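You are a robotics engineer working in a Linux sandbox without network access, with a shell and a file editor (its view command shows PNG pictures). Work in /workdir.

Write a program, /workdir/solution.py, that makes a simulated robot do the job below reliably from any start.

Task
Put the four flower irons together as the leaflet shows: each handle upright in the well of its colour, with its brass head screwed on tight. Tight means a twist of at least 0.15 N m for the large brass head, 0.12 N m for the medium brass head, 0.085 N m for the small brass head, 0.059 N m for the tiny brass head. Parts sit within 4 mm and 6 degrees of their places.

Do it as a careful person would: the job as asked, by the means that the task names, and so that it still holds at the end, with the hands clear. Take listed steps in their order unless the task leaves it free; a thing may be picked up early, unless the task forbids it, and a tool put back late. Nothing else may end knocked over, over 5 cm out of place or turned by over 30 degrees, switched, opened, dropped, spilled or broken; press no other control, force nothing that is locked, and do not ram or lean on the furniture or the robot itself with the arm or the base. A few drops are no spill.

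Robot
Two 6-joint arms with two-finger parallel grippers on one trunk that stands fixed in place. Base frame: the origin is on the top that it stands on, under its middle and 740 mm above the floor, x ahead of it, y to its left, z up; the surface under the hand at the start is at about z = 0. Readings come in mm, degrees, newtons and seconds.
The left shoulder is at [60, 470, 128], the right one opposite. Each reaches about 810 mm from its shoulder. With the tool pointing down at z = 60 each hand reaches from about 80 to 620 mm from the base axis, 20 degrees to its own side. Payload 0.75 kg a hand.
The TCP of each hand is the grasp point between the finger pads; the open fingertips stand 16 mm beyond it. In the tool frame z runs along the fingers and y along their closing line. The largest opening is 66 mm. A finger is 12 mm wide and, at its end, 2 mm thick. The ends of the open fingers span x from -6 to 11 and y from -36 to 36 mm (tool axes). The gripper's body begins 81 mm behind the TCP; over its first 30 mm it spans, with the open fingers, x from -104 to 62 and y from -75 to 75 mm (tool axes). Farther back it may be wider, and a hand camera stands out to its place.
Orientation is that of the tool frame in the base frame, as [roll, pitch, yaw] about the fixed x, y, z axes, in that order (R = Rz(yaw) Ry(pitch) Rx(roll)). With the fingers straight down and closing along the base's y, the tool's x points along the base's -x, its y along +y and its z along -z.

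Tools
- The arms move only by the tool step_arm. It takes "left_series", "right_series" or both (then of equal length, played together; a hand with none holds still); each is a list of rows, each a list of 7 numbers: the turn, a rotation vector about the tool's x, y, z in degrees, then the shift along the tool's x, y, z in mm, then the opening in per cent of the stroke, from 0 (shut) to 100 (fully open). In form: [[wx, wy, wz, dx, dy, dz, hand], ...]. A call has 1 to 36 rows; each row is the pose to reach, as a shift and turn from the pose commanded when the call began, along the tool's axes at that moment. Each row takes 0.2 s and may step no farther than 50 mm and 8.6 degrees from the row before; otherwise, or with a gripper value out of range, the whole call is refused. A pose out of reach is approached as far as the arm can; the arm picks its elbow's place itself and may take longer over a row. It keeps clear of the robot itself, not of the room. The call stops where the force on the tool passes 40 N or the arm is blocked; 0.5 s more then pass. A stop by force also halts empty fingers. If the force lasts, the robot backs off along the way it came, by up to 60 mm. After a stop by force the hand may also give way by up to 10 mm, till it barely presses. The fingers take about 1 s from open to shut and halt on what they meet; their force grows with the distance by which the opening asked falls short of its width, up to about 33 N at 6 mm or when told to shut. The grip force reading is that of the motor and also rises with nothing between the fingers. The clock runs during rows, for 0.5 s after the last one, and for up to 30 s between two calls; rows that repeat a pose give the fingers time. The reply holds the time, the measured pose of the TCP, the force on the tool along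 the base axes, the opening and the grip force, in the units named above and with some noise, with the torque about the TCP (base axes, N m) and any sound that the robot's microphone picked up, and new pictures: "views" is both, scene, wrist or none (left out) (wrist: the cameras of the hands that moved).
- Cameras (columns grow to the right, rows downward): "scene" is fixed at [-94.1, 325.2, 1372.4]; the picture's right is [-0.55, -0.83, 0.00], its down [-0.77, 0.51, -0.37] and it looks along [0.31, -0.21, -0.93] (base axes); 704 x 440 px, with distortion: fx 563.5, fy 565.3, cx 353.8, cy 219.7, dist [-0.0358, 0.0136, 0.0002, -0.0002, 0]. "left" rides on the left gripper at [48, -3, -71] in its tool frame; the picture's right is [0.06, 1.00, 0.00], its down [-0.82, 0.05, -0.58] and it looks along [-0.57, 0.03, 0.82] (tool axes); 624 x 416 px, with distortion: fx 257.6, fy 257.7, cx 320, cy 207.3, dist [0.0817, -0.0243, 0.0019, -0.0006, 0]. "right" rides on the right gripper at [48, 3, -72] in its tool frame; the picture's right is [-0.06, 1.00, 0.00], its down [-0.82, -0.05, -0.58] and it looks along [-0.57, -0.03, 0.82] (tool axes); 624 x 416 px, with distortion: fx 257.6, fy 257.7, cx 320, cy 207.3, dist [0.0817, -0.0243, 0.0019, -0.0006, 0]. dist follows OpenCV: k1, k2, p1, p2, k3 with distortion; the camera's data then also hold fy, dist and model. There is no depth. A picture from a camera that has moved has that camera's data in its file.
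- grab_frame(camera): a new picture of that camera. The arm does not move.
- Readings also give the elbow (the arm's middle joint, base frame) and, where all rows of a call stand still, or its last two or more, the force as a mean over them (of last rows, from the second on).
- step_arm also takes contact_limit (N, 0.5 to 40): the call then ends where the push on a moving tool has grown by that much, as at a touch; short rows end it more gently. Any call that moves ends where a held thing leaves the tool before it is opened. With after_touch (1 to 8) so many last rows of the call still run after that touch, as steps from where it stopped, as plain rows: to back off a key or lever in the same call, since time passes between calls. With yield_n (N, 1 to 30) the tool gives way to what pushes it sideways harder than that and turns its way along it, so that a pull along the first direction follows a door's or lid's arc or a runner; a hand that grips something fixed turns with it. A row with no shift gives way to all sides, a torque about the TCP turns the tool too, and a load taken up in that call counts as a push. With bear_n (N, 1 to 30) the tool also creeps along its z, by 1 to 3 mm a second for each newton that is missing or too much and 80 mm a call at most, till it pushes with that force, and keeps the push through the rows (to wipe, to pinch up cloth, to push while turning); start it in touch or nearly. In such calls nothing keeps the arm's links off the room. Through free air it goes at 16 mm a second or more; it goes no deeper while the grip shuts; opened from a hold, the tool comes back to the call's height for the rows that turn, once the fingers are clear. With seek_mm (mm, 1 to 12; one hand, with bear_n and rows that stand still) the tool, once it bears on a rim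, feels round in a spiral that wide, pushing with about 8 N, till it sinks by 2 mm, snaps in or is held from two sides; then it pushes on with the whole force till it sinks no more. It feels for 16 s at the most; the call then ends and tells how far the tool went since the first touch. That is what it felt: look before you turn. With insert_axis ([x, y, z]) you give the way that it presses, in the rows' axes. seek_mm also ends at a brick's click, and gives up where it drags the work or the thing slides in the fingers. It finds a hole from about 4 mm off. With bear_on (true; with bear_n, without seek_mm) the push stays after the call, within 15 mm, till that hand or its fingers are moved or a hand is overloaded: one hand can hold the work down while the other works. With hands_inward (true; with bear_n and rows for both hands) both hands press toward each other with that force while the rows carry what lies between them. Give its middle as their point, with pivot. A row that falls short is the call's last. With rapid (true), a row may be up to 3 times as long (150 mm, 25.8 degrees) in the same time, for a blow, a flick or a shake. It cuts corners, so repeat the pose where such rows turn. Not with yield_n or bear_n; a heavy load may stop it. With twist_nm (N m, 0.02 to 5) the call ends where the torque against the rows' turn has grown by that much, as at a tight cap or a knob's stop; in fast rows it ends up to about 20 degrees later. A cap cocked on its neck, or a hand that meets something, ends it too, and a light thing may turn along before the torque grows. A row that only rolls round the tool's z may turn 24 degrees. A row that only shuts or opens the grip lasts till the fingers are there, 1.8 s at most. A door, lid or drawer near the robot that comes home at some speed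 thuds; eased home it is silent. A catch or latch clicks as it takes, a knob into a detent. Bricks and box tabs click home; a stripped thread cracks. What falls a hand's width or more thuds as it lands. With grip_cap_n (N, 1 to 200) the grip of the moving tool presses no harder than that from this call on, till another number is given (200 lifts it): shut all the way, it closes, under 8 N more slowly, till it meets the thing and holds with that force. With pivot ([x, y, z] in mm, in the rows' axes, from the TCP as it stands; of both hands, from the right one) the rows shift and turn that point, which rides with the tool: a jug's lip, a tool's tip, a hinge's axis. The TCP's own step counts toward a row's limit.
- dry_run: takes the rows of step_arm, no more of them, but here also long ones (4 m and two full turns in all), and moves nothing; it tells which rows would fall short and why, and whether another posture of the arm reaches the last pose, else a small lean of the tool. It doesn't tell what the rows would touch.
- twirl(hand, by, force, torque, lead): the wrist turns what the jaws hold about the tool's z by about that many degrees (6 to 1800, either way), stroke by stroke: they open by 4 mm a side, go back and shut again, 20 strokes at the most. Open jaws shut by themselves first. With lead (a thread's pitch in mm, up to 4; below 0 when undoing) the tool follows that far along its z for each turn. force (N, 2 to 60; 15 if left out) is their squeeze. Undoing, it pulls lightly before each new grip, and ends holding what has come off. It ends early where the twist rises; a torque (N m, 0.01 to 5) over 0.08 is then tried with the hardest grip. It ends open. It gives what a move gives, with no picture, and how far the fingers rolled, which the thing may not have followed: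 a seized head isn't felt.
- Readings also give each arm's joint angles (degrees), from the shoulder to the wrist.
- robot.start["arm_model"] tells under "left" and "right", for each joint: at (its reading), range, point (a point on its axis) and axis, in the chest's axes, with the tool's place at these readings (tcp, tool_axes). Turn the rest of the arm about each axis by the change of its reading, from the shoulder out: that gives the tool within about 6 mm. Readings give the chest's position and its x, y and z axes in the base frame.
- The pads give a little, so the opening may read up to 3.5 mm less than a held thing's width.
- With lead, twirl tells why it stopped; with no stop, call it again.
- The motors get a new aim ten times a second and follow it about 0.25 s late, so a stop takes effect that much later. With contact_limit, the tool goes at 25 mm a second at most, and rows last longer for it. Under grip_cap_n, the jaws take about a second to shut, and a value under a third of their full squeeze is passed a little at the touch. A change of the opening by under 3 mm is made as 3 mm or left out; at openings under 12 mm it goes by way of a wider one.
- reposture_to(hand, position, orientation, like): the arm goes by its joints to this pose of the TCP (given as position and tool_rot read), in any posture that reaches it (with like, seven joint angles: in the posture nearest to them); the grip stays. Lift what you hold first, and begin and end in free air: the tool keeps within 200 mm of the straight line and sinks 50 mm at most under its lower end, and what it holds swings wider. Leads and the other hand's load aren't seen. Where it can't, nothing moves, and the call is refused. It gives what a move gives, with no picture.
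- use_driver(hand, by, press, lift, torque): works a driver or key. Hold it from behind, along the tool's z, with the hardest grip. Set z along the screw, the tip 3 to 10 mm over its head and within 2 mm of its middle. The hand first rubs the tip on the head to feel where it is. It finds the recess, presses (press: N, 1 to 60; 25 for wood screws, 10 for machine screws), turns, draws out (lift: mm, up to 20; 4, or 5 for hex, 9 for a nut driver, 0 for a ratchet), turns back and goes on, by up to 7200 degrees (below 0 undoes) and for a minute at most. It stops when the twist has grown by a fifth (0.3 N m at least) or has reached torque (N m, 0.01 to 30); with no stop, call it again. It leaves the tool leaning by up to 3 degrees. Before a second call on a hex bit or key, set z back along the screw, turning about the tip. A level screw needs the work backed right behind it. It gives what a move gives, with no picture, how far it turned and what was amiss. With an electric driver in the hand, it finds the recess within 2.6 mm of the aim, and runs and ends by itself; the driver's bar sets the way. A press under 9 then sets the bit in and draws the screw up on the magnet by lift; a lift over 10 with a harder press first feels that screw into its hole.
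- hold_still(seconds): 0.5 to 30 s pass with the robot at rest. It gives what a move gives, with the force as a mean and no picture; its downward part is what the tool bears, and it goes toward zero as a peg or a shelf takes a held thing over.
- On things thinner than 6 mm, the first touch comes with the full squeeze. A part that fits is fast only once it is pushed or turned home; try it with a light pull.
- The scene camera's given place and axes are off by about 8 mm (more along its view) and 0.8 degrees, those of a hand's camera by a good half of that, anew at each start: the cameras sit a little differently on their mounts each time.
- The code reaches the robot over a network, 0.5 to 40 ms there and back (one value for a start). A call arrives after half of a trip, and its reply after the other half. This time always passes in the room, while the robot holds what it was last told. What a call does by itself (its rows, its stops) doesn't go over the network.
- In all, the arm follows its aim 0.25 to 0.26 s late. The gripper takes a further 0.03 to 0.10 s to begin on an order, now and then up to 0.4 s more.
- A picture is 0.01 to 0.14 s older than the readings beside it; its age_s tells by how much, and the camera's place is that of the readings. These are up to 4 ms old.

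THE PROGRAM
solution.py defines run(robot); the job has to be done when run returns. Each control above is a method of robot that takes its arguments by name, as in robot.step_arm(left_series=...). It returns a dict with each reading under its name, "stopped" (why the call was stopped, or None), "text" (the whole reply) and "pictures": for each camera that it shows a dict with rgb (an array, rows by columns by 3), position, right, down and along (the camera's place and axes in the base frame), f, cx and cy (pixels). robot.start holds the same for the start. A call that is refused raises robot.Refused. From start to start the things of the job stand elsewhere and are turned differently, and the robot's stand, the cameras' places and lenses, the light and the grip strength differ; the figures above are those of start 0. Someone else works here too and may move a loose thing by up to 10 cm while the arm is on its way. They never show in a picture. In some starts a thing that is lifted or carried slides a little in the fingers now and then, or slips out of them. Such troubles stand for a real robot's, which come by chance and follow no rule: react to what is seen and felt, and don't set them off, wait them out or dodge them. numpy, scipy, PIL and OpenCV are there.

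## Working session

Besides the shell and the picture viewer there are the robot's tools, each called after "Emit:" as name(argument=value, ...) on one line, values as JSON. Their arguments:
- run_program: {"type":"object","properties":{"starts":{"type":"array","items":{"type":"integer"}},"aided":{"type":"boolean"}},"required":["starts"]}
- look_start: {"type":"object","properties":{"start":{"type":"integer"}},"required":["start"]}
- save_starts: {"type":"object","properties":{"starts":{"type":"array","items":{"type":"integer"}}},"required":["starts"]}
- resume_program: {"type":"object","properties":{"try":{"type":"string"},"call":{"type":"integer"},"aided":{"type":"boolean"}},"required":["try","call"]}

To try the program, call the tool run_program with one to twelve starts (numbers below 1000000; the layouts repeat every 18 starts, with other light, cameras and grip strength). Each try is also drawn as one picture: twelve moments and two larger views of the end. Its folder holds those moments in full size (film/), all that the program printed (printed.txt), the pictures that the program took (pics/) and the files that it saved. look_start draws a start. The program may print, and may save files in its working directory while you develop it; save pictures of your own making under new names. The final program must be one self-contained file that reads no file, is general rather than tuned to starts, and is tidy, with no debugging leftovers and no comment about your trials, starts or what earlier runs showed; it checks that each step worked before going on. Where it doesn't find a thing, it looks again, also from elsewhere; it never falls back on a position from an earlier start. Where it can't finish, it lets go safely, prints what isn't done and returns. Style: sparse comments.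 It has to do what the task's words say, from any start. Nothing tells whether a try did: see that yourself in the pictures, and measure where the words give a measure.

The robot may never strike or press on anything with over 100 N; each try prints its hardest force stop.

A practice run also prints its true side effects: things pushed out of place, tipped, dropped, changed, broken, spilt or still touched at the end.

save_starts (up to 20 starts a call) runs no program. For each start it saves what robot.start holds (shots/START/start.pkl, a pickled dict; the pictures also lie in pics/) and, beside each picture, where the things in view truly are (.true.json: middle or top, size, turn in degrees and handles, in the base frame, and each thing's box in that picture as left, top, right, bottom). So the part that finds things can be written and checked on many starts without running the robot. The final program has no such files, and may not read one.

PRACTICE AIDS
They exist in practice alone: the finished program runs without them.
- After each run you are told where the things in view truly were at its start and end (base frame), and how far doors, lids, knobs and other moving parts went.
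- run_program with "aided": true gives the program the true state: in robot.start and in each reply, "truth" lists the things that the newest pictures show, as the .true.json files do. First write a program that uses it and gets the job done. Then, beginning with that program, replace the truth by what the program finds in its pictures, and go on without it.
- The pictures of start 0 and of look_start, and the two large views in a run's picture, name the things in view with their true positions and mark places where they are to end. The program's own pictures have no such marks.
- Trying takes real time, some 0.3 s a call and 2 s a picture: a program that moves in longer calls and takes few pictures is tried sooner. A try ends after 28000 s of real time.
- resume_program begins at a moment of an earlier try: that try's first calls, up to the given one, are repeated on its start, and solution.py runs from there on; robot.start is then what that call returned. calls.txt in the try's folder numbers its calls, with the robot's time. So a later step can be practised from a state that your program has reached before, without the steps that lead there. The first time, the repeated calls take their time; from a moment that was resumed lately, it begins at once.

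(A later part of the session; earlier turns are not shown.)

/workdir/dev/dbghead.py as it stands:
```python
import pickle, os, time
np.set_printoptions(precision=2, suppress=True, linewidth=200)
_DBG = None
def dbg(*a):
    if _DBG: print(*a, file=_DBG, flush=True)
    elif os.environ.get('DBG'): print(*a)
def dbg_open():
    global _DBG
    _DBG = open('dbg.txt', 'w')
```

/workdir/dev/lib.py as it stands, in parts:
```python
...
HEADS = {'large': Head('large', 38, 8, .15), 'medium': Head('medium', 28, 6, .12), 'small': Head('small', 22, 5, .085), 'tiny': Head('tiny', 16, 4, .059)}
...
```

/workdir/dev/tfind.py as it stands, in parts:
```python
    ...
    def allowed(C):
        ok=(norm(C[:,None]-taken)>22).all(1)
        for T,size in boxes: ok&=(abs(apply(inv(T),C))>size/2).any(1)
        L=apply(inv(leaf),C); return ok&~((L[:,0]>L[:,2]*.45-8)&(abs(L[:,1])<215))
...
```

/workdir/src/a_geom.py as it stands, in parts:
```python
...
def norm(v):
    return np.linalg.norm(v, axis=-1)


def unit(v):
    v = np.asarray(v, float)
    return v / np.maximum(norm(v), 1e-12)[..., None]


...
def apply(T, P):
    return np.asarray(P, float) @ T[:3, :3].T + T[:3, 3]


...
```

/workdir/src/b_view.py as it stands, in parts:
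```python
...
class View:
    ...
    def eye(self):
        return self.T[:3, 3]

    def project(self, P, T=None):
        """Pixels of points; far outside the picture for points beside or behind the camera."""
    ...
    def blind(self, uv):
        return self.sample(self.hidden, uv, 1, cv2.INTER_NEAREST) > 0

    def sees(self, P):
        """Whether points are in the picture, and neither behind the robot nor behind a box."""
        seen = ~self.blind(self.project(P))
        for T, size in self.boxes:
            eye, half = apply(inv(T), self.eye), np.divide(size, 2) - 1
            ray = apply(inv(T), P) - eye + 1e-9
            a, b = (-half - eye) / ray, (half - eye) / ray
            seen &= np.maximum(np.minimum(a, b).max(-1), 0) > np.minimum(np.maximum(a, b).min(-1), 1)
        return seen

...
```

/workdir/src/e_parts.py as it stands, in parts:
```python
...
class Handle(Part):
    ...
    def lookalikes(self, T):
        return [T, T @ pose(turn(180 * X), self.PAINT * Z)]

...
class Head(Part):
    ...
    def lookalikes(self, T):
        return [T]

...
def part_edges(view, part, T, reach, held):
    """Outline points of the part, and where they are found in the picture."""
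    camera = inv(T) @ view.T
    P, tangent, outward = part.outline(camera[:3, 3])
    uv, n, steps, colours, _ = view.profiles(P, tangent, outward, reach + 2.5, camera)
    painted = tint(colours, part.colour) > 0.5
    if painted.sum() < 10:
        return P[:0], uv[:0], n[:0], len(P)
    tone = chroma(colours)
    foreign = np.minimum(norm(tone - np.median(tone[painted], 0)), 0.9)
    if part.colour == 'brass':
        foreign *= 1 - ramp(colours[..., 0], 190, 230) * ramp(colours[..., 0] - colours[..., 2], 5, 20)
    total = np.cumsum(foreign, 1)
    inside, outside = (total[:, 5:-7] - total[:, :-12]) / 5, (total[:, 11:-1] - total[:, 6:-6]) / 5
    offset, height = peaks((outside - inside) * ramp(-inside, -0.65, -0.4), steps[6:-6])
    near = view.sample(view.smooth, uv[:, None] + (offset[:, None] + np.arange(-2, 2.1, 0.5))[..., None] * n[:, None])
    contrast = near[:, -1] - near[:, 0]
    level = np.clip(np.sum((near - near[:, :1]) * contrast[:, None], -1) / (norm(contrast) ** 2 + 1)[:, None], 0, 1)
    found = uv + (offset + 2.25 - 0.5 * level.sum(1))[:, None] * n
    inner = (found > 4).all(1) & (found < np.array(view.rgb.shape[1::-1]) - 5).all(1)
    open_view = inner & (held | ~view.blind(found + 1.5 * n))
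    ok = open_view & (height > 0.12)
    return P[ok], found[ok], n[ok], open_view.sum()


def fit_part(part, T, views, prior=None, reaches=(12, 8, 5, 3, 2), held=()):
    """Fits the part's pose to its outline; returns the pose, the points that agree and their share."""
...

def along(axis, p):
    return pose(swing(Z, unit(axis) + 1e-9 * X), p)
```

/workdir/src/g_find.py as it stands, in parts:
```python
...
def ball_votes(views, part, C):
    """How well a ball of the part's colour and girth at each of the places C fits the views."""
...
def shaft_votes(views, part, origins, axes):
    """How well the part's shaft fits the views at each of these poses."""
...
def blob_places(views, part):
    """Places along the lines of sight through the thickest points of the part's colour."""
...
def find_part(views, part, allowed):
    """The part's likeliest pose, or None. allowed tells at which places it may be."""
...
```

```bash
cd /workdir; cat src/g_find.py dev/tfind.py dev/lib.py dev/mkdata.py
```

```text
# ----------------------------------------------------------- finding things

BLOCK_SIZE, LEAFLET_WIDTH = np.array([70., 240., 42.]), 420.
BLOCK_EDGES = box_edges(BLOCK_SIZE, [], 0)
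TABLE_MIDDLE, TABLE_SPAN = np.array([290., 0.]), np.array([330., 640.])


def find_leaflet(views):
    """The middle of the leaflet's lower edge, with x pointing away from the robot."""
    def foot(u, v, outside):
        return np.where(abs(u) > 20, 0, np.where(abs(v) < LEAFLET_WIDTH / 2, np.sign(u), -1. * (u > 0) * (outside < 30)))

    score, place, _ = best_match([v for v in views if v.eye[2] > 200], 'paper', 0, (480, 30), (130, 220),
                                 (40, LEAFLET_WIDTH), foot, range(-24, 25, 2))
    dbg('leaflet', score, place[:2, 3], azimuth(place[:, 0]))  #DBG
    return place if score > 0.4 else None


def find_block(views, stand):
    score, place, _ = best_match([v for v in views if v.eye[2] > 200], 'wood', BLOCK_SIZE[2], TABLE_MIDDLE,
                                 (260, 480), BLOCK_SIZE, plain_top, range(-90, 90, 4),
                                 ignore=lambda P: (abs(apply(inv(stand), P)) < STAND_SIZE / 2 + [6, 6, 99]).all(-1))
    if score < 0.55:
        return None
    for reach in (6, 4, 3, 2):
        edges = [box_edge_points(v, BLOCK_EDGES, inv(place) @ v.T, reach) for v in views]

        def moved(x):
            return place @ nudge([0, 0, *x, 0])

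        def misfit(x):
            P = apply(moved(x), BLOCK_EDGES[0])
            return np.concatenate([0.1 * x] + [np.sum((v.project(P) - uv) * n, 1)[ok] for v, (ok, uv, n) in zip(views, edges)])

        place = moved(least_squares(misfit, np.zeros(3), loss='cauchy', f_scale=reach / 4).x)
    dbg('block', score, place[:2, 3], azimuth(place[:, 0]))  #DBG
    return place


def ball_votes(views, part, C):
    """How well a ball of the part's colour and girth at each of the places C fits the views."""
    a = np.radians(np.arange(0, 360, 30))[:, None]
    rings = np.repeat([[0.65 * part.girth], [1.1 * part.girth + 2.5]], 12, 0)
    total = np.zeros(len(C))
    for view in views:
        seen = view.sees(C)
        if seen.any():
            sight = unit(C[seen] - view.eye)[:, None]
            u = unit(np.cross(sight, view.T[:3, 1]))
            P = C[seen, None] + rings * np.tile(np.cos(a) * u + np.sin(a) * np.cross(sight, u), (2, 1))
            paint = view.sample(view.paint(part.colour), view.project(P))
            weight = ramp(norm(C[seen] - view.eye), 750, 300)
            total[seen] += weight * (paint[:, :12].mean(1) - part.roundness * paint[:, 12:].mean(1) - 0.25)
    return total


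def shaft_votes(views, part, origins, axes):
    """How well the part's shaft fits the views at each of these poses."""
    s = np.linspace(*part.shaft, 10)
    r = part.radius(s)
    across = np.concatenate([0.5 * r, -0.5 * r, r + 3.5, -r - 3.5])[:, None]
    spine = origins[:, None] + np.tile(s, 4)[:, None] * axes[:, None]
    total = np.zeros(len(axes))
    for view in views:
        side = unit(np.cross(axes, origins - view.eye))
        paint = view.sample(view.paint(part.colour), view.project(spine + across * side[:, None])).reshape(-1, 4, 10)
        fits = (paint[:, 0] + paint[:, 1] - paint[:, 2] - paint[:, 3]) / 2 - 0.15
        total += ramp(norm(origins - view.eye), 750, 300) * (fits * view.sees(spine[:, :10])).mean(1)
    return total


def blob_places(views, part):
    """Places along the lines of sight through the thickest points of the part's colour."""
    places = [np.zeros((0, 3))]
    for view in views:
        mask = cv2.morphologyEx((view.paint(part.colour) > 0.4).astype(np.uint8), cv2.MORPH_CLOSE, np.ones((5, 5)))
        depth = cv2.distanceTransform(mask, cv2.DIST_L2, 5)
        rows, columns = np.nonzero((depth > 2) & (depth >= cv2.dilate(depth, np.ones((11, 11)))))
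        order = np.argsort(-depth[rows, columns])[:60]
        if len(order):
            rows, columns = rows[order], columns[order]
            rays = view.rays(np.c_[columns, rows])
            ranges = np.arange(60, 700, 6.)
            P = view.eye + rays[:, None] * ranges[:, None]
            size = (depth[rows, columns][:, None] + 0.5) * ranges * (rays @ view.T[:3, 2])[:, None] / view.K[0, 0]
            places.append(P[(size > 0.5 * part.girth) & (size < 1.4 * part.girth)])
    P = np.concatenate(places)
    return P[(P[:, 2] > part.girth - 5) & (P[:, 2] < 125) & (abs(P[:, :2] - TABLE_MIDDLE) < TABLE_SPAN).all(1)]


def find_part(views, part, allowed):
    """The part's likeliest pose, or None. allowed tells at which places it may be."""
    rng = np.random.default_rng(0)
    C = blob_places(views, part)
    C = C[allowed(C)]
    votes, found = ball_votes(views, part, C), []
    while len(found) < 3 and len(C) and votes.max() > max([0.2] + [0.5 * f[0] for f in found]):
        c = C[votes.argmax()]
        votes[norm(C - c) < part.length] = 0
        for spread in (3, 1.5):
            near = np.maximum(c + spread * rng.normal(size=(100, 3)), [-999, -999, part.girth - 4])
            fits = ball_votes(views, part, near)
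            c = near[fits.argmax()]
        seeing = [v for v in views if norm(v.eye - c) < 600 and v.sees(c + 10 * np.r_[np.eye(3), -np.eye(3)]).any()]
        axes = unit(rng.normal(size=(2500, 3)))
        origins = c - axes * rng.uniform(*part.thick, (2500, 1))
        for spread in (1, 0.5, 0.25):
            above = np.minimum(origins[:, 2], origins[:, 2] + part.length * axes[:, 2]) > -2
            shaft = np.where(above, shaft_votes(seeing, part, origins, axes), -99)
            best = np.repeat(np.argsort(-shaft)[:8], 40)
            T = along(axes[best[0]], origins[best[0]])
            jitter = spread * rng.normal(size=(2, len(best), 3))
            middle = origins[best] + np.mean(part.thick) * axes[best] + np.ptp(part.thick) / 20 * jitter[0]
            axes = unit(axes[best] + 0.08 * jitter[1])
            origins = middle - np.mean(part.thick) * axes
        found.append((fits.max(), shaft.max(), T, seeing))
        dbg('   candidate', part.name, c, T[:3, 2], fits.max(), shaft.max(), len(seeing))  #DBG
    if not found:
        return None
    _, _, T, seeing = max(found, key=lambda f: f[0] + f[1])
    fits = [fit_part(part, M, seeing, lambda N, M=M: np.r_[(N - M)[:3, 3] / 5, (N - M)[:3, 2] / 0.1], (6, 4, 3, 2))
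            for M in part.lookalikes(T)]
    T, agree, share = max(fits, key=lambda f: f[1])
    dbg('   found', part.name, T[:3, 3], T[:3, 2], [(f[1], round(f[2], 2)) for f in fits])  #DBG
    return T if agree >= 20 else None
exec(open('/workdir/dev/lib.py').read())
import sys
for r in map(int,sys.argv[1:]):
    arms,V,D=dataset(SURVEYS[r]); st=D['stand']; truth=D['truth']; t0=time.time()
    off=np.median([apply(D['parts'][c],[0,0,66])-truth[c+' iron handle']['centre'] for c in('red','green','blue','yellow')],0)*[1,1,0]
    leaf=find_leaflet(V); t=truth['leaflet']; line='%2d'%r
    line+=' leaf '+('None' if leaf is None else '%s %.0f'%(np.round(apply(inv(leaf),np.array(t['centre'])+off)[:2]-[96,0]).astype(int),azimuth(leaf[:,0])-t['yaw']-90))
    block=find_block(V,st); t=truth['drilled block']
    line+=' block '+('None' if block is None else '%s %.0f'%(np.round(block[:2,3]-t['centre'][:2]-off[:2]).astype(int),(azimuth(block[:,0])-t['yaw'])%180-90))
    boxes=[upright_box(st,STAND_SIZE)]+([] if block is None else [upright_box(block,BLOCK_SIZE)])
    for v in V: v.boxes=boxes
    taken=np.zeros((0,3)); t1=time.time()
    def allowed(C):
        ok=(norm(C[:,None]-taken)>22).all(1)
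        for T,size in boxes: ok&=(abs(apply(inv(T),C))>size/2).any(1)
        L=apply(inv(leaf),C); return ok&~((L[:,0]>L[:,2]*.45-8)&(abs(L[:,1])<215))
    for name,part in [(c,Handle(c)) for c in('red','green','blue','yellow')]+list(HEADS.items()):
        T=find_part(V,part,allowed)
        if T is None: line+=' %s None'%name[0]; continue
        taken=np.r_[taken,apply(T,np.arange(0,part.length,10)[:,None]*Z)]
        t=truth[name+(' brass head' if name in HEADS else ' iron handle')]; c=apply(T,[0,0,29 if name in HEADS else 66]); e=c-t['centre']-off
        tilt=angle(T[:3,2],-Z); yaw=(azimuth(T[:,2])-t['yaw']-(0 if name in HEADS else 90)+180)%360-180
        line+=' %s %.0f/%.0f/%.0f'%(name[0],norm(e),tilt-t['tilt'],yaw if t['tilt']>30 else 0)
    print(line,'t %.1f %.1f'%(t1-t0,time.time()-t1),flush=True)
import glob, os

for _f in ['/workdir/src/a_geom.py','/workdir/dev/dbghead.py']+sorted(glob.glob('/workdir/src/[b-y]_*.py')):
    exec(compile(open(_f).read(),_f,'exec'))
exec(compile(open('/workdir/dev/dbgtail.py').read(),'dbgtail','exec'))
def records(run):
    out=[]
    with open(run+'/rec.pkl','rb') as f:
        while True:
            try: out.append(pickle.load(f))
            except EOFError: return out
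def load_ck(path):
    return _Unp(open(path,'rb')).load()
class FakeRobot:
    def grab_frame(self,camera): return self.reply
def views_of(run, arms):
    """calibrated views of a recorded run: {call: (view, arm side, width, true tool, q)}"""
    out={}; fr=FakeRobot()
    for n,name,kw,r in records(run):
        if name=='grab_frame':
            if kw['camera']=='scene': out[n]=View(r['pictures']['scene']); continue
            a=arms[kw['camera']=='right']; a.robot=fr; fr.reply=r; v=a.look(); v.side=a.side; v.width=a.width; v.tools=[b.T for b in arms]; v.truth={t['name']:t for t in r.get('truth',[]) or []}; out[n]=v
        elif 'left_position' in r: arms[0].latest.update(r)
    return out
def sheet(ims,cols=2,scale=1,out='/tmp/a.png',flip=False,labels=None):
    o=[]
    for k,im in enumerate(ims):
        im=np.ascontiguousarray(im[::-1,::-1] if flip else im).astype(np.uint8)
        if im.ndim==2: im=np.dstack([im]*3)
        im=cv2.resize(im,None,fx=scale,fy=scale,interpolation=cv2.INTER_CUBIC if scale>1 else cv2.INTER_AREA)
        if labels: cv2.putText(im,str(labels[k]),(3,13),0,.45,(255,255,0),1)
        o.append(im)
    h=max(i.shape[0] for i in o); w=max(i.shape[1] for i in o)
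    W=np.zeros((h*((len(o)+cols-1)//cols),w*cols,3),np.uint8)
    for k,i in enumerate(o): W[h*(k//cols):h*(k//cols)+i.shape[0],w*(k%cols):w*(k%cols)+i.shape[1]]=i
    cv2.imwrite(out,W[...,::-1])
def overlay(v,items,scale=2,crop=None):
    im=cv2.resize(v.rgb,None,fx=scale,fy=scale,interpolation=cv2.INTER_CUBIC); pts=[]
    for part,T in items:
        P,_,_=part.outline(apply(inv(T),v.eye)); uv=v.project(apply(T,np.r_[P,[[0,0,part.profile[-1,0]]]])); pts.append(uv)
        for p in uv: cv2.circle(im,tuple(np.round(((p+.5)*scale-.5)*8).astype(int)),8,(0,255,255),-1,cv2.LINE_AA,3)
    if crop:
        pts=np.concatenate(pts); pts=pts[pts[:,0]>-900]; c=(pts.min(0)+pts.max(0))/2*scale
        im=cv2.getRectSubPix(im,crop,tuple(np.round(c).astype(float)))
    return im
def moved_view(v, T):
    import copy
    w = copy.copy(v); w.T = T @ v.T; return w
def survey_of(run):
    """(arms, views in order with .arm/.motors/.truth, scene view, truth)"""
    rec=records(run); st=rec[0][3]
    class R: start=st
    latest=dict(st); latest.pop('pictures'); arms=[Arm(R,s,latest) for s in('left','right')]
    V=views_of(run,arms); truth={}
    for n,name,kw,r in rec:
        for t in r.get('truth',[]) or []: truth[t['name']]=t
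    return arms,[v for v in V.values() if hasattr(v,'arm')],[v for v in V.values() if not hasattr(v,'arm')],truth
SURVEYS=sorted(glob.glob('/workdir/runs/02[45]_start*'),key=lambda d:int(d.split('start')[1]))
def dataset(run):
    arms,V,sc,truth=survey_of(run); D=pickle.load(open(run+'/data.pkl','rb'))
    for a,c in zip(arms,D['cal']): a.offsets,a.mount_error,a.sightings=c
    for v in V: v.arm.locate(v)
    return arms,V,D
HEADS = {'large': Head('large', 38, 8, .15), 'medium': Head('medium', 28, 6, .12), 'small': Head('small', 22, 5, .085), 'tiny': Head('tiny', 16, 4, .059)}
def dataset(run):
    arms,V,sc,truth=survey_of(run); D=pickle.load(open(run+'/data.pkl','rb'))
    for a,c in zip(arms,D['cal']): a.offsets,a.mount_error,a.sightings=c
    for v in V: v.arm.locate(v)
    for a in arms: a.gain=white_balance([v for v in V if v.arm is a],D['stand'])
    for v in V: v.arm.locate(v)
    return arms,V,D
exec(open('/workdir/dev/lib.py').read())
import sys
HEADS = {'large': Head('large', 38, 8, .15), 'medium': Head('medium', 28, 6, .12), 'small': Head('small', 22, 5, .085), 'tiny': Head('tiny', 16, 4, .059)}
for r,run in enumerate(SURVEYS):
    if r%2!=int(sys.argv[1]): continue
    arms,V,sc,truth=survey_of(run); stand=None
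    order=[2,3,4,5,6,7,8,9,10]+([14,15,16,17,18,19,20,21,13] if r!=6 else [18,19,20,17,16,14,13])
    for k in order+[0,1]:
        v=V[k]; v.arm.locate(v)
        s=sight_stand(v,*(([290,30],150) if stand is None else (stand[:2,3],30 if len(v.arm.sightings)<2 else 14)))
        if s:
            if stand is not None:
                d=twist(inv(v.T)@stand@s[0])
                if norm(d[:3])>(12 if len(v.arm.sightings)<2 else 3) or norm(d[3:])>(50 if len(v.arm.sightings)<2 else 15): print(r,k,'gate',d); continue
            v.arm.sightings.append((v.motors,v.on_tool,*s)); stand=calibrate(arms,v.T@inv(s[0]) if stand is None else stand)
    for v in V: v.arm.locate(v)
    parts={}; line=''
    for c in('red','green','blue','yellow'):
        t=truth[c+' iron handle']; a=heading(t['yaw']+90); h=Handle(c); T0=along(a,np.array(t['centre'])-66*a+[4,0,0])
        U=[v for v in V if not v.blind(v.project(apply(T0,[[0,0,60.]])))[0] and norm(v.eye-T0[:3,3])<520]
        T,n,sh=fit_part(h,T0,U,reaches=(8,5,3,2)); parts[c]=T; line+=' %s %s'%(c[0],np.round(apply(T,[0,0,66])-t['centre']).astype(int))
    for c,h in HEADS.items():
        t=truth[c+' brass head']; best=None
        for dy in(0,90,180,270):
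            ax=heading(t['yaw']+dy)*np.sin(np.radians(t['tilt']))-Z*np.cos(np.radians(t['tilt'])); T0=along(ax,np.array(t['centre'])-29*ax+[4,0,0])
            U=[v for v in V if not v.blind(v.project(T0[None,:3,3]))[0] and norm(v.eye-T0[:3,3])<520]
            if not U: continue
            T,n,sh=fit_part(h,T0,U,reaches=(8,5,3,2),prior=lambda M:np.r_[(M[:3,2]-ax)/.05])
            if best is None or n>best[0]: best=(n,T,T0,dy)
        if best: parts[c]=best[1]; parts[c+'0']=shifted(best[2],[-4,0,0]); line+=' %s %d %s'%(c[0],best[3],np.round(best[1][:3,3]-best[2][:3,3]+[4,0,0]).astype(int))
    print(r,[len(a.sightings) for a in arms],stand[:2,3].round(),line,flush=True)
    for a in arms: a.robot=None
    pickle.dump(dict(stand=stand,cal=[(a.offsets,a.mount_error,a.sightings) for a in arms],parts=parts,truth=truth),open(run+'/data.pkl','wb'))
```

```bash
cd /workdir; cat dev/expcal.py dev/e9.py dev/dbghead.py dev/dbgtail.py dev/build.sh dev/e8.py dev/e7.py
```

```text
def jline(a, q):
    q0 = a.q; n = int(abs(q - q0).max() / 2) + 1
    return [q0 + (q - q0) * k / n for k in range(1, n + 1)]
def jgo(a, T, rest=1, speed=1):
    q = inverse(a.sign, T); assert q is not None, T
    return a.follow(jline(a, q), speed, rest)
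def TP(p, az=0, pitch=0, spin=0): return pose(tool_axes(az, pitch, spin), p)
def quickcal(robot, S):
    latest = dict(robot.start); latest.pop('pictures')
    arms = [Arm(robot, s, latest) for s in ('left', 'right')]
    stand = pose(p=[*S, 0])
    for a in arms: jgo(a, TP([300, -430 * a.sign, 250]))
    for a in arms:
        for az, pitch, spin, d in ((0, -10, 0, 230), (0, 30, 0, 210), (45, -20, 0, 200), (45, 40, 0, 230), (90, -15, 0, 220), (90, 30, 20, 230), (-35, 0, 0, 220), (20, 20, -35, 190), (130, -10, 0, 220)):
            R = tool_axes(a.sign * az, pitch, a.sign * spin)
            c = apply(stand, [0, 0, 49]) - d * (R @ unit([-.33, 0, .94]))
            T = pose(R, c - R @ a.mount[:3, 3]); q = inverse(a.sign, T)
            if q is None or q[4] > 122 or T[2, 3] < 110: dbg('skip', az, pitch); continue
            jgo(a, T, rest=2); v = a.look()
            s = sight_stand(v, stand[:2, 3], 26)
            if s: a.sightings.append((a.motors, inv(forward(a.sign, a.motors)) @ v.reported, *s))
            else: dbg('no sight')
        jgo(a, TP([300, -430 * a.sign, 250]))
    stand = calibrate(arms, stand)
    return arms, stand
def moved_view(v, T):
    import copy
    w = copy.copy(v); w.T = T @ v.T; return w
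def in_hand(a, part, guess, prior=None):
    v = a.look(); w = moved_view(v, inv(v.tool))
    T, n, sh = fit_part(part, guess, [w], prior=prior or (lambda M: [M[1, 3] / 1.0, M[1, 2] / .02]), held=[w])
    dbg('in hand', part.name, T[:3, 3], T[:3, 2], n, sh, 'change', (inv(guess) @ T)[:3, 3], angle(guess[:3, 2], T[:3, 2])); return T
def tru(r, *names):
    for t in r.get('truth', []) or []:
        if any(n in t['name'] for n in names): dbg('   TRUTH', t['name'], t['centre'], 'yaw', t['yaw'], 'tilt', t['tilt'], t['foot_top_z'])
def both(arms, *names):
    for a in arms: a.look()
    for t in _ROBOT.truth.values():
        if any(n in t['name'] for n in names): dbg('   TRUTH', t['name'], t['centre'], 'yaw', t['yaw'], 'tilt', t['tilt'], t['foot_top_z'])
def said(r): dbg('   SAID', r['stopped'], '|', ' ; '.join(l for l in r['text'].split('\n') if not any(k in l for k in ('elbow', 'chest', 'truth'))) [:1500])
def said(r):
    t = r['text'].split('\n'); dbg('   SAID', ' ; '.join(l for l in t if not any(l.startswith(k) for k in ('left_', 'right_', 'chest', 'truth')))[:900])
    for s in ('left', 'right'): dbg('       ', s, r[s + '_position'], r[s + '_tool_rot'], 'F', r.get(s + '_mean force', r[s + '_wrist_force']), 'M', r[s + '_ft_torque'], 'w', r[s + '_width'], r[s + '_grasp_force'])
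def torque(a, n=12):
    ms = []
    for _ in range(n): ms.append([a.call('hold_still', seconds=.5)[s + '_ft_torque'][2] for s in ('left', 'right')])
    return np.mean(ms, 0)
def yaws(a, *names):
    a.look(); return [(t['name'][:6], t['yaw'], t['tilt'], t['centre']) for t in _ROBOT.truth.values() if any(n in t['name'] for n in names)]
HEADS = {'large': Head('large', 38, 8, .15), 'medium': Head('medium', 28, 6, .12), 'small': Head('small', 22, 5, .085), 'tiny': Head('tiny', 16, 4, .059)}
def true_head(name, off=(6, 0, -1)):
    t = _ROBOT.truth[name + ' brass head']; ax = heading(t['yaw']) * np.sin(np.radians(t['tilt'])) - Z * np.cos(np.radians(t['tilt']))
    return along(ax, np.array(t['centre']) - 29 * ax + off)
def pick_ball(a, name, tilt=0, flip=0, cap=200):
    h = HEADS[name]; Th = true_head(name); pad = np.array([1.5, 0, max(7, 18.5 - h.ball)]); ax = Th[:3, 2]
    def grasp(Th): Rg = tool_axes(azimuth(Th[:, 2]), tilt, flip); return pose(Rg, Th[:3, 3] - Rg @ pad)
    prior = lambda M: [(M[2, 3] - h.ball) / 2, (M[2, 2] - ax[2]) / .01]
    a.grip(2 * h.ball + 22)
    jgo(a, shifted(grasp(Th), 130 * Z)); a.move(shifted(grasp(Th), 60 * Z), rest=1); v1 = a.look()
    Th, n, sh = fit_part(h, Th, [v1], prior=prior); dbg('head', Th[:3, 3], Th[:3, 2], n, sh)
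    G = shifted(grasp(Th), 20 * Z); a.move(G); v2 = a.look()
    Th, n, sh = fit_part(h, Th, [v1, v2], prior=prior); dbg('head', Th[:3, 3], Th[:3, 2], n, sh)
    G = grasp(Th); a.move(G, .25); a.settle(G, across=1.5, along=1.5, tries=3)
    a.grip(0, cap); return inv(a.T) @ Th
def put_handle(L, stand, k, colour, az=-30, beta=15):
    t = _ROBOT.truth[colour + ' iron handle']; h = Handle(colour); a = heading(t['yaw'] + 90); Th = along(a, np.array(t['centre']) + [5, 0, -2] - 66 * a)
    pad = np.array([2.5, 0, 7])
    def grasp(Th):
        Rg = tool_axes(azimuth(Th[:, 2]), -beta); return pose(Rg, apply(Th, [0, 0, h.WAIST]) - Rg @ pad)
    L.grip(50)
    jgo(L, shifted(grasp(Th), 90 * Z), rest=2); G = grasp(Th); L.move(shifted(G, 25 * Z)); v = L.look()
    Th, n, sh = fit_part(h, Th, [v], prior=lambda M: [M[2, 2] / .01, (M[2, 3] - 21) / .5]); dbg('handle', Th[:3, 3], Th[:3, 2], n, sh)
    G = grasp(Th); L.move(G, .25); L.settle(G, across=2, tries=2)
    L.grip(0); hold = inv(L.T) @ Th
    L.move(shifted(L.T, 120 * Z)); in_hand(L, h, hold)
    well = apply(stand, WELLS[k])
    def upright(z):
        Rg = tool_axes(az, 90 - beta); Rg = swing(Rg @ hold[:3, 2], Z) @ Rg
        return pose(Rg, well + z * Z - Rg @ hold[:3, 3])
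    jgo(L, shifted(upright(70), [0, 100, 0])); L.move(upright(12)); L.settle(upright(8), hold[:3, 3], across=2, tries=3)
    L.move(upright(-20), .25); L.move(upright(-40), .25); L.play([shifted(L.aim, -5 * Z)] * 2); dbg('butt', apply(L.T, hold[:3, 3]) - well)
    return h, hold
def leaflet_box(foot):
    T = foot @ pose(turn(25 * Y), [0, 0, 0])
    return T @ pose(p=[60, 0, 145]), (120, 440, 320)
class Bench:
    def __init__(self, robot):
        latest = {k: v for k, v in robot.start.items() if k != 'pictures'}
        self.arms = [Arm(robot, s, latest) for s in ('left', 'right')]
        self.stand = None; self.views = []
    def room(self, arm):
        other = self.arms[arm is self.arms[0]]
        boxes = [upright_box(pose(p=[400, 0, 0]), (2000, 2000, 90)), (leaflet_box(pose(p=[395, 30, 0]))[0], (120, 700, 320))]
        return Room(arm.sign, hand_spheres(arm.opening), boxes, np.r_[FIXTURES, arm_spheres(other.sign, other.q, hand_spheres(other.opening))])
    def go(self, arm, T):
        q = reach(arm.sign, T); room = self.room(arm)
        if q is None or room.gap(q) < 10: dbg('skip', T[:3, 3], q); return False
        arm.follow(room.route(arm.q, q), rest=2); return True
    def sight(self, view, centre, span):
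        s = sight_stand(view, centre, span)
        if s:
            view.arm.sightings.append((view.motors, view.on_tool, *s))
            self.stand = calibrate(self.arms, view.T @ inv(s[0]) if self.stand is None else self.stand)
        else: dbg('no sight')
def run(robot):
    robot = wrap(robot); B = Bench(robot)
    for a in B.arms: B.go(a, TP([200, -400 * a.sign, 300]))
    robot.grab_frame(camera='scene')
    for a in B.arms:
        for x, y, pitch in ((200, 400, 0), (310, 400, 8), (310, 170, 0), (180, 150, 0)):
            if B.go(a, TP([x, -y * a.sign, 290], 0, pitch)):
                v = a.look(); B.views.append(v)
                if y < 200: B.sight(v, *(([290, 30], 150) if B.stand is None else (B.stand[:2, 3], 80)))
        room = B.room(a); Q = []
        for az in range(-45, 151, 15):
            for pitch in (-20, -5, 10, 25, 40):
                for spin, d in ((0, 175), (-25, 220), (25, 220), (0, 260)):
                    R = tool_axes(a.sign * az, pitch, spin)
                    c = apply(B.stand, [0, 0, 49]) - d * (R @ unit([-.3, 0, .94]))
                    q = reach(a.sign, pose(R, c - R @ a.mount[:3, 3]))
                    if q is not None and room.gap(q) > 22: Q.append(q)
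        Q = np.array(Q); W = np.array([2, 2, 1.5, 1, 1.5, .7]); chosen = [a.q]
        for _ in range(7): chosen.append(Q[norm((Q[:, None] - chosen) * W).min(1).argmax()])
        chosen = chosen[1:]
        while chosen:
            q = chosen.pop(int(np.argmin(norm((chosen - a.q) * W)))); dbg('view', q)
            if B.go(a, forward(a.sign, q)):
                v = a.look(); B.views.append(v); B.sight(v, B.stand[:2, 3], 40)
        B.go(a, TP([200, -400 * a.sign, 300]))
    checkpoint('cal', (B.arms, B.stand))
import pickle, os, time
np.set_printoptions(precision=2, suppress=True, linewidth=200)
_DBG = None
def dbg(*a):
    if _DBG: print(*a, file=_DBG, flush=True)
    elif os.environ.get('DBG'): print(*a)
def dbg_open():
    global _DBG
    _DBG = open('dbg.txt', 'w')

class Recorder:
    def __init__(self, robot):
        self._r = robot; self.start = robot.start; self.Refused = robot.Refused; self.n = 0; self.truth = {}
        self._f = open('rec.pkl', 'wb'); self._keep('start', {}, robot.start)
    def _keep(self, name, kw, r):
        for t in r.get('truth', []) or []: self.truth[t['name']] = t
        pickle.dump((self.n, name, kw, r), self._f); self._f.flush()
    def __getattr__(self, name):
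        def f(**kw):
            self.n += 1
            r = getattr(self._r, name)(**kw); self._keep(name, kw, r)
            if name == 'grab_frame': dbg('   [call %d picture %s]' % (self.n, kw))
            return r
        return f
    def __reduce__(self): return (_the_robot, ())
_ROBOT = None
def _the_robot(): return _ROBOT
class _Unp(pickle.Unpickler):
    def find_class(self, m, n):
        return globals()[n] if n in globals() and m.split('.')[0] not in ('numpy', 'scipy', 'builtins') else super().find_class(m, n)
def checkpoint(name, obj):
    import types, sys
    mod = types.ModuleType('ckpt'); sys.modules['ckpt'] = mod
    for k, v in list(globals().items()):
        if (isinstance(v, type) or k == '_the_robot') and getattr(v, '__module__', None) in (__name__, 'ckpt', 'builtins') and k[0] != '_' or k == '_the_robot':
            v.__module__ = 'ckpt'; setattr(mod, k, v)
    pickle.dump((obj, _ROBOT.n, _ROBOT.truth), open('ck_%s_%d.pkl' % (name, _ROBOT.n), 'wb')); dbg('=== checkpoint', name, 'call', _ROBOT.n)
def restore(path):
    obj, n, truth = _Unp(open(path, 'rb')).load(); _ROBOT.n = n; _ROBOT.truth = truth
    return obj
def wrap(robot):
    global _ROBOT
    dbg_open(); _ROBOT = Recorder(robot)
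    return _ROBOT
#!/bin/bash
# usage: build.sh main.py
cd /workdir
cat src/a_geom.py dev/dbghead.py dev/dbgtail.py $(ls src/[b-y]_*.py) "$@" > solution.py
python3 -m py_compile solution.py
def run(robot):
    robot = wrap(robot)
    arms, stand, hold, g, top = restore('/workdir/runs/017_start0/ck_over_63.pkl'); L, R = arms
    h = HEADS['medium']; tip = apply(g, [0, 0, h.length])
    def state(say=True):
        R.look(); t = _ROBOT.truth; a, b = t['medium brass head'], t['green iron handle']
        ax = heading(a['yaw']) * np.sin(np.radians(a['tilt'])) - Z * np.cos(np.radians(a['tilt']))
        tp = np.array(a['centre']) + 43.5 * ax; d = tp - np.array(b['centre']) - 66 * Z
        if say: dbg('#   tip-bore', d, 'head', a['centre'], a['yaw'], a['tilt'], 'handle', b['centre'], b['yaw'], b['tilt'], 'w', R.width)
        return d
    fwd = unit(R.T[:3, 2] * [1, 1, 0]); side = np.cross(Z, fwd)
    for off in ([-5, 2],):
        dbg('# offset', off); off = off[0] * fwd + off[1] * side
        d = state(); R.move(shifted(R.T, off + 22 * Z - d), .25)
        d = state(); R.move(shifted(R.T, off + 5 * Z - d), .25)
        d = state(); zero = apply(R.T, tip) - d; sag = R.sag.copy()
        A = shifted(R.aim, (-d[2] - 6) * Z); R.play([blend(R.aim, A, k / 3) for k in (1, 2, 3)])
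        d = state(); zero = apply(R.T, tip) - d
        for k in range(14):
            a = 3.5 * (-1) ** k
            P = [shifted(A, fwd * 1. * (k + j / 3)) @ nudge([0, 0, a * (2 * j / 3 - 1) if k else a * j / 3, 0, 0, 0]) for j in (1, 2, 3)]
            R.play(P); e = apply(R.T, tip) - zero; t = state(False)
            dbg('#     ', k, np.array([e @ fwd, e @ side, e[2]]), 'true', np.array([t @ fwd, t @ side, t[2]]), 'F', R.reading('wrist_force'), R.width)
            if e[2] < -2.5: break
        R.play([shifted(R.aim, -6 * Z)] * 2); state()
        R.sag = sag; R.move(shifted(R.T, 25 * Z), .2)
def run(robot):
    robot = wrap(robot)
    arms, stand = restore('/workdir/runs/007_start0/ck_cal_24.pkl'); L, R = arms
    robot.grab_frame(camera='scene')
    H, hold = put_handle(L, stand, 1, 'green')
    R.look(); h = HEADS['medium']; g = pick_ball(R, 'medium', 10, 0)
    R.move(shifted(R.T, 100 * Z), .3); R.look()
    top = apply(stand, WELLS[1]) + 92 * Z; tip = apply(g, [0, 0, h.length]); dbg('g', g[:3, 3], g[:3, 2])
    def over(z, az=40):
        Rg = tool_axes(az, 90, 180); Rg = swing(Rg @ g[:3, 2], -Z) @ Rg
        return pose(Rg, top + z * Z - Rg @ tip)
    for az in range(0, 91, 10): dbg(az, inverse(1, over(10, az)))
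    R.move(shifted(R.T, 100 * Z)); dbg(R.q)
    jgo(R, shifted(over(30), [0, -250, 0])); R.look()
    R.move(over(25)); both(arms, 'medium', 'green'); R.move(over(12), .25); both(arms, 'medium', 'green')
    checkpoint('over', (arms, stand, hold, g, top))
```

View /workdir/start0/pics/000_scene.png

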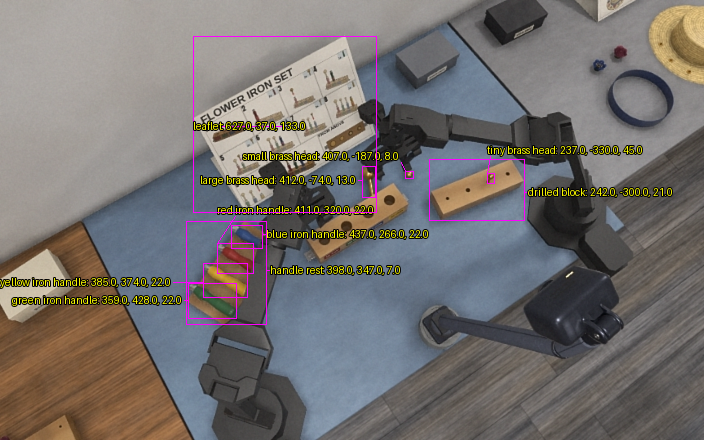

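```bash
cd /workdir; python3 - <<'EOF'
import re
s=open('src/g_find.py').read()
i=s.index('def find_part(')
s=s[:i]+'''def likely_poses(views, part, allowed):
    """The likeliest poses of a part, each with a score. allowed tells at which places it may be."""
    rng = np.random.default_rng(0)
    C = blob_places(views, part)
    C = C[allowed(C)]
    votes, found = ball_votes(views, part, C), []
    for _ in range(4):
        if not len(C) or votes.max() < 0.2:
            break
        c = C[votes.argmax()]
        votes[norm(C - c) < 0.6 * part.length] = 0
        for spread in (3, 1.5):
            near = np.maximum(c + spread * rng.normal(size=(100, 3)), [-999, -999, part.girth - 4])
            c = near[ball_votes(views, part, near).argmax()]
        seeing = [v for v in views if norm(v.eye - c) < 600 and v.sees(c + 8 * np.r_[np.eye(3), -np.eye(3)]).any()]
        seeing = sorted(seeing, key=lambda v: norm(v.eye - c))[:10]
        axes = unit(rng.normal(size=(2500, 3)))
        origins = c - axes * rng.uniform(*part.thick, (2500, 1))
        for spread in (1, 0.5, 0.25):
            above = np.minimum(origins[:, 2], origins[:, 2] + part.length * axes[:, 2]) > -2
            best = np.repeat(np.argsort(-np.where(above, shaft_votes(seeing, part, origins, axes), -99))[:8], 40)
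            T = along(axes[best[0]], origins[best[0]])
            jitter = spread * rng.normal(size=(2, len(best), 3))
            middle = origins[best] + np.mean(part.thick) * axes[best] + np.ptp(part.thick) / 20 * jitter[0]
            axes = unit(axes[best] + 0.08 * jitter[1])
            origins = middle - np.mean(part.thick) * axes
        for M in part.lookalikes(T) if seeing else []:
            M, agree, share = fit_part(part, M, seeing, near_pose(M, 5, 6), (6, 4, 3, 2))
            dbg('   candidate', part.name, M[:3, 3], M[:3, 2], agree, round(share, 2), len(seeing))  #DBG
            if agree >= 20 and share > 0.25:
                found.append((share * agree / (agree + 30), M))
    return found


def find_parts(views, parts, allowed):
    """The pose of each part that is seen; parts of one colour compete for what is there."""
    found, taken = {}, np.zeros((0, 3))
    offers = [(score, part, T) for part in parts for score, T in likely_poses(views, part, allowed)]
    for score, part, T in sorted(offers, key=lambda offer: -offer[0]):
        spine = apply(T, np.arange(0, part.length, 6)[:, None] * Z)
        if part not in found and (norm(spine[:, None] - taken) < 10).any(1).mean() < 0.2:
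            found[part], taken = T, np.r_[taken, spine]
            dbg('   found', part.name, T[:3, 3], T[:3, 2], score)  #DBG
    return found
'''
open('src/g_find.py','w').write(s)
s=open('src/e_parts.py').read()
s=s.replace("    open_view = inner & (held | ~view.blind(found + 1.5 * n))\n","    open_view = inner & (held | ~view.blind(found + 1.5 * n) & view.open_to(apply(T, P)))\n")
s=s.replace('''def along(axis, p):''','''def near_pose(T, mm, degrees):
    return lambda M: np.r_[(M - T)[:3, 3] / mm, (M - T)[:3, 2] / np.radians(degrees)]


def along(axis, p):''')
open('src/e_parts.py','w').write(s)
s=open('src/b_view.py').read()
s=s.replace('''        """Whether points are in the picture, and neither behind the robot nor behind a box."""
        seen = ~self.blind(self.project(P))
''','''        return ~self.blind(self.project(P)) & self.open_to(P)

    def open_to(self, P):
        """Whether no box lies between the camera and the points."""
        seen = np.ones(P.shape[:-1], bool)
''')
open('src/b_view.py','w').write(s)
s=open('dev/tfind.py').read()
s=s.replace("        ok=(norm(C[:,None]-taken)>22).all(1)\n","        ok=np.ones(len(C),bool)\n")
s=s.replace("""    for name,part in [(c,Handle(c)) for c in('red','green','blue','yellow')]+list(HEADS.items()):
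        T=find_part(V,part,allowed)
""","""    PP=[(c,Handle(c)) for c in('red','green','blue','yellow')]+list(HEADS.items()); F=find_parts(V,[p for _,p in PP],allowed)
    for name,part in PP:
        T=F.get(part)
""")
open('dev/tfind.py','w').write(s)
EOF
export OMP_NUM_THREADS=1; DBG=1 python3 dev/tfind.py 0 | cut -c1-200
```

```text
leaflet 0.93799216 [538.  38.] 0.0
block 1.0528181 [ 248.6  -301.18] -9.682543585823847
   candidate red handle [357.47 291.53  22.31] [ 0.9   0.44 -0.02] 592 0.86 10
   candidate red handle [461.09 341.65  20.73] [-0.9  -0.43  0.01] 410 0.57 10
   candidate red handle [356.98 291.94  21.81] [ 0.9   0.43 -0.01] 622 0.82 9
   candidate red handle [461.14 341.72  21.2 ] [-0.9  -0.43  0.  ] 418 0.55 9
   candidate red handle [335.65 131.46   6.85] [-0.72 -0.41  0.56] 18 0.03 10
   candidate red handle [248.31  87.95  72.69] [ 0.77  0.29 -0.57] 39 0.06 10
   candidate green handle [304.62 399.92  20.89] [ 0.9   0.44 -0.  ] 347 0.86 6
   candidate green handle [408.67 449.81  21.51] [-0.9  -0.43 -0.01] 237 0.58 6
   candidate green handle [304.41 400.1   20.99] [ 0.9   0.43 -0.  ] 361 0.84 6
   candidate green handle [409.1  449.71  20.89] [-0.9  -0.43  0.  ] 241 0.57 6
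   candidate green handle [312.84 -40.94  15.72] [0.   0.99 0.12] 76 0.13 10
   candidate green handle [314.13  77.44  28.19] [ 0.06 -1.   -0.08] 53 0.13 10
   candidate green handle [329.11 410.47  12.87] [-0.02  0.13  0.99] 78 0.17 7
   candidate green handle [315.46 415.63 129.5 ] [ 0.11 -0.02 -0.99] 66 0.15 7
   candidate blue handle [384.2  237.64  21.75] [ 0.9   0.44 -0.01] 605 0.9 10
   candidate blue handle [486.79 287.29  21.66] [-0.9  -0.43 -0.01] 385 0.55 10
   candidate blue handle [384.19 237.16  22.49] [ 0.9   0.44 -0.02] 755 0.88 10
   candidate blue handle [487.06 287.43  21.51] [-0.9  -0.44  0.  ] 484 0.56 10
   candidate blue handle [312.71  79.48  17.56] [ 0.01 -1.    0.1 ] 67 0.11 10
   candidate blue handle [314.73 -40.2   27.1 ] [ 0.04  1.   -0.05] 61 0.14 10
   candidate yellow handle [331.28 345.83  20.81] [0.9  0.44 0.  ] 462 0.73 9
   candidate yellow handle [443.16 400.82  17.09] [-0.9  -0.44  0.06] 266 0.42 9
   candidate yellow handle [331.4  345.94  20.64] [ 0.9   0.44 -0.01] 353 0.73 6
   candidate yellow handle [434.72 395.87  20.22] [-0.9  -0.43  0.01] 243 0.5 6
   candidate yellow handle [ 331.66 -102.85   12.53] [-0.68  0.49  0.55] 8 0.01 10
   candidate yellow handle [251.88 -45.23  74.38] [ 0.69 -0.5  -0.53] 9 0.01 10
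   candidate large head [445.13 -86.92  18.21] [-0.9   0.41 -0.16] 397 0.8 10
   candidate large head [423.54 390.26  15.68] [-0.73 -0.68  0.05] 171 0.27 9
   candidate large head [ 414.53 -389.23   11.61] [ 0.39  0.91 -0.11] 117 0.41 4
   candidate large head [346.57 353.67  20.05] [ 0.97  0.23 -0.11] 121 0.27 6
   candidate medium head [448.3  -86.93  22.5 ] [-0.89  0.39 -0.23] 280 0.49 10
   candidate medium head [ 390.12 -177.78   11.59] [ 0.92 -0.36 -0.15] 334 0.46 10
   candidate medium head [ 410.94 -394.22   13.84] [ 0.37  0.92 -0.1 ] 239 0.81 4
   candidate medium head [340.85 351.75  22.86] [-0.31 -0.01  0.95] 93 0.24 6
   candidate small head [ 386.15 -178.95   11.65] [ 0.94 -0.3  -0.14] 654 0.85 10
   candidate small head [449.76 -88.87  24.86] [-0.87  0.42 -0.27] 191 0.32 10
   candidate small head [ 409.83 -396.84   15.38] [ 0.34  0.94 -0.09] 220 0.74 4
   candidate small head [338.07 350.04  20.94] [-0.26 -0.    0.97] 97 0.25 6
   candidate tiny head [ 383.73 -180.36   10.66] [ 0.96 -0.25 -0.1 ] 524 0.67 10
   candidate tiny head [401.89 -66.79   7.69] [ 0.9  -0.35  0.28] 203 0.29 10
   candidate tiny head [ 243.62 -329.74   74.89] [-0.1  -0.46 -0.88] 136 0.54 5
   candidate tiny head [338.42 345.79  18.91] [-0.2   0.05  0.98] 127 0.32 6
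   found blue handle [384.2  237.64  21.75] [ 0.9   0.44 -0.01] 0.8539515893846602
   found red handle [357.47 291.53  22.31] [ 0.9   0.44 -0.02] 0.8142296897942494
   found small head [ 386.15 -178.95   11.65] [ 0.94 -0.3  -0.14] 0.8120984278879014
   found green handle [304.62 399.92  20.89] [ 0.9   0.44 -0.  ] 0.7905625443180923
   found large head [445.13 -86.92  18.21] [-0.9   0.41 -0.16] 0.7426714855880011
   found medium head [ 410.94 -394.22   13.84] [ 0.37  0.92 -0.1 ] 0.7173842057671054
   found yellow handle [331.28 345.83  20.81] [0.9  0.44 0.  ] 0.6831956980987133
   found tiny head [ 243.62 -329.74   74.89] [-0.1  -0.46 -0.88] 0.4421495505832855
 0 leaf [-1  0] -1 block [ 1 -2] 0 r 1/-1/0 g 2/-0/-0 b 1/-0/0 y 1/0/-0 l 2/2/0 m 1/3/1 s 1/-1/-1 t 15/28/0 t 1.4 14.0
```

```bash
cd /workdir; export OMP_NUM_THREADS=1; python3 dev/tfind.py 1 2 3 4 5 6 7 8 > /tmp/f1.txt & python3 dev/tfind.py 9 10 11 12 13 14 15 16 17 > /tmp/f2.txt; wait; cat /tmp/f1.txt /tmp/f2.txt
```

```text
 1 leaf [-1 -2] 0 block [0 0] 0 r 1/0/1 g 0/-0/1 b 0/-0/0 y 1/0/1 l 1/0/-0 m 1/0/-0 s 1/-1/-1 t 58/152/0 t 1.5 12.9
 9 leaf [2 0] -1 block [-3  0] -0 r 1/-0/-0 g 1/-1/0 b 0/-0/0 y 0/-0/0 l 1/-3/-88 m 6/1/-4 s None t 184/171/0 t 1.4 14.0
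10 leaf [-5  0] 1 block [3 0] 0 r 1/-0/0 g 1/-0/0 b 1/-0/-0 y 0/-1/0 l 5/2/-1 m 4/0/0 s 5/3/2 t 56/153/0 t 1.3 11.3
11 leaf [-1 -2] 0 block [2 0] 0 r 0/-0/0 g 1/-1/1 b 1/-0/1 y 1/-0/1 l 2/0/2 m 2/1/6 s 2/-1/1 t 37/78/0 t 1.2 13.4
12 leaf [-1 -2] -1 block [-1 -1] -0 r 1/-1/-0 g 1/-0/-0 b 0/-1/-0 y 1/-1/0 l 2/-1/0 m 1/0/-0 s 1/2/-1 t 33/70/0 t 1.2 13.2
13 leaf [0 3] -1 block [-4 -1] -1 r 1/1/-1 g 1/0/-1 b 1/0/-1 y 1/0/-1 l 3/-0/-0 m 4/3/-1 s 4/2/1 t 49/106/0 t 1.3 13.3
14 leaf [4 7] 0 block [-10   0] -1 r 1/-1/0 g 4/1/-0 b 1/-1/0 y 3/2/0 l 6/-1/-1 m 7/2/-0 s 11/6/-4 t 9/8/0 t 1.2 12.5
15 leaf [-6  0] 0 block [6 1] 1 r 0/0/-0 g 1/-0/0 b 1/0/-0 y 2/0/-0 l 8/-3/-2 m 4/0/1 s 5/3/-71 t 57/161/0 t 1.2 12.4
16 leaf [ 0 -1] 0 block [ 1 -1] 0 r 1/-1/1 g 0/-0/1 b 1/-0/0 y 1/-1/0 l 2/-1/0 m 3/1/1 s 1/1/0 t 433/67/0 t 1.3 13.6
17 leaf [-2 -3] 0 block [3 0] 1 r 1/-1/1 g 1/-1/1 b 0/-1/1 y 1/-2/1 l 5/1/1 m 4/-1/1 s 2/-2/153 t 45/105/0 t 1.2 14.1Traceback (most recent call last):
  File "/workdir/dev/tfind.py", line 17, in <module>
    PP=[(c,Handle(c)) for c in('red','green','blue','yellow')]+list(HEADS.items()); F=find_parts(V,[p for _,p in PP],allowed)
                                                                                      ~~~~~~~~~~^^^^^^^^^^^^^^^^^^^^^^^^^^^^^
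  File "/workdir/src/g_find.py", line 130, in find_parts
    offers = [(score, part, T) for part in parts for score, T in likely_poses(views, part, allowed)]
                                                                 ~~~~~~~~~~~~^^^^^^^^^^^^^^^^^^^^^^
  File "/workdir/src/g_find.py", line 120, in likely_poses
    M, agree, share = fit_part(part, M, seeing, near_pose(M, 5, 6), (6, 4, 3, 2))
                      ~~~~~~~~^^^^^^^^^^^^^^^^^^^^^^^^^^^^^^^^^^^^^^^^^^^^^^^^^^^
  File "/workdir/src/e_parts.py", line 114, in fit_part
    edges = [part_edges(v, part, T, reach, v in held) for v in views]
             ~~~~~~~~~~^^^^^^^^^^^^^^^^^^^^^^^^^^^^^^
  File "/workdir/src/e_parts.py", line 90, in part_edges
    uv, n, steps, colours, _ = view.profiles(P, tangent, outward, reach + 2.5, camera)
                               ~~~~~~~~~~~~~^^^^^^^^^^^^^^^^^^^^^^^^^^^^^^^^^^^^^^^^^^
  File "/workdir/src/b_view.py", line 112, in profiles
    return uv, n, steps, self.sample(self.smooth, line, how=cv2.INTER_CUBIC), ~self.blind(line).any(1)
                         ~~~~~~~~~~~^^^^^^^^^^^^^^^^^^^^^^^^^^^^^^^^^^^^^^^^
  File "/workdir/src/b_view.py", line 85, in sample
    out = cv2.remap(image, grid[..., 0], grid[..., 1], how, borderValue=(border,) * 4)
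cv2.error: OpenCV(4.12.0) /io/opencv/modules/imgproc/src/imgwarp.cpp:1703: error: (-215:Assertion failed) !_map1.empty() in function 'remap'
```

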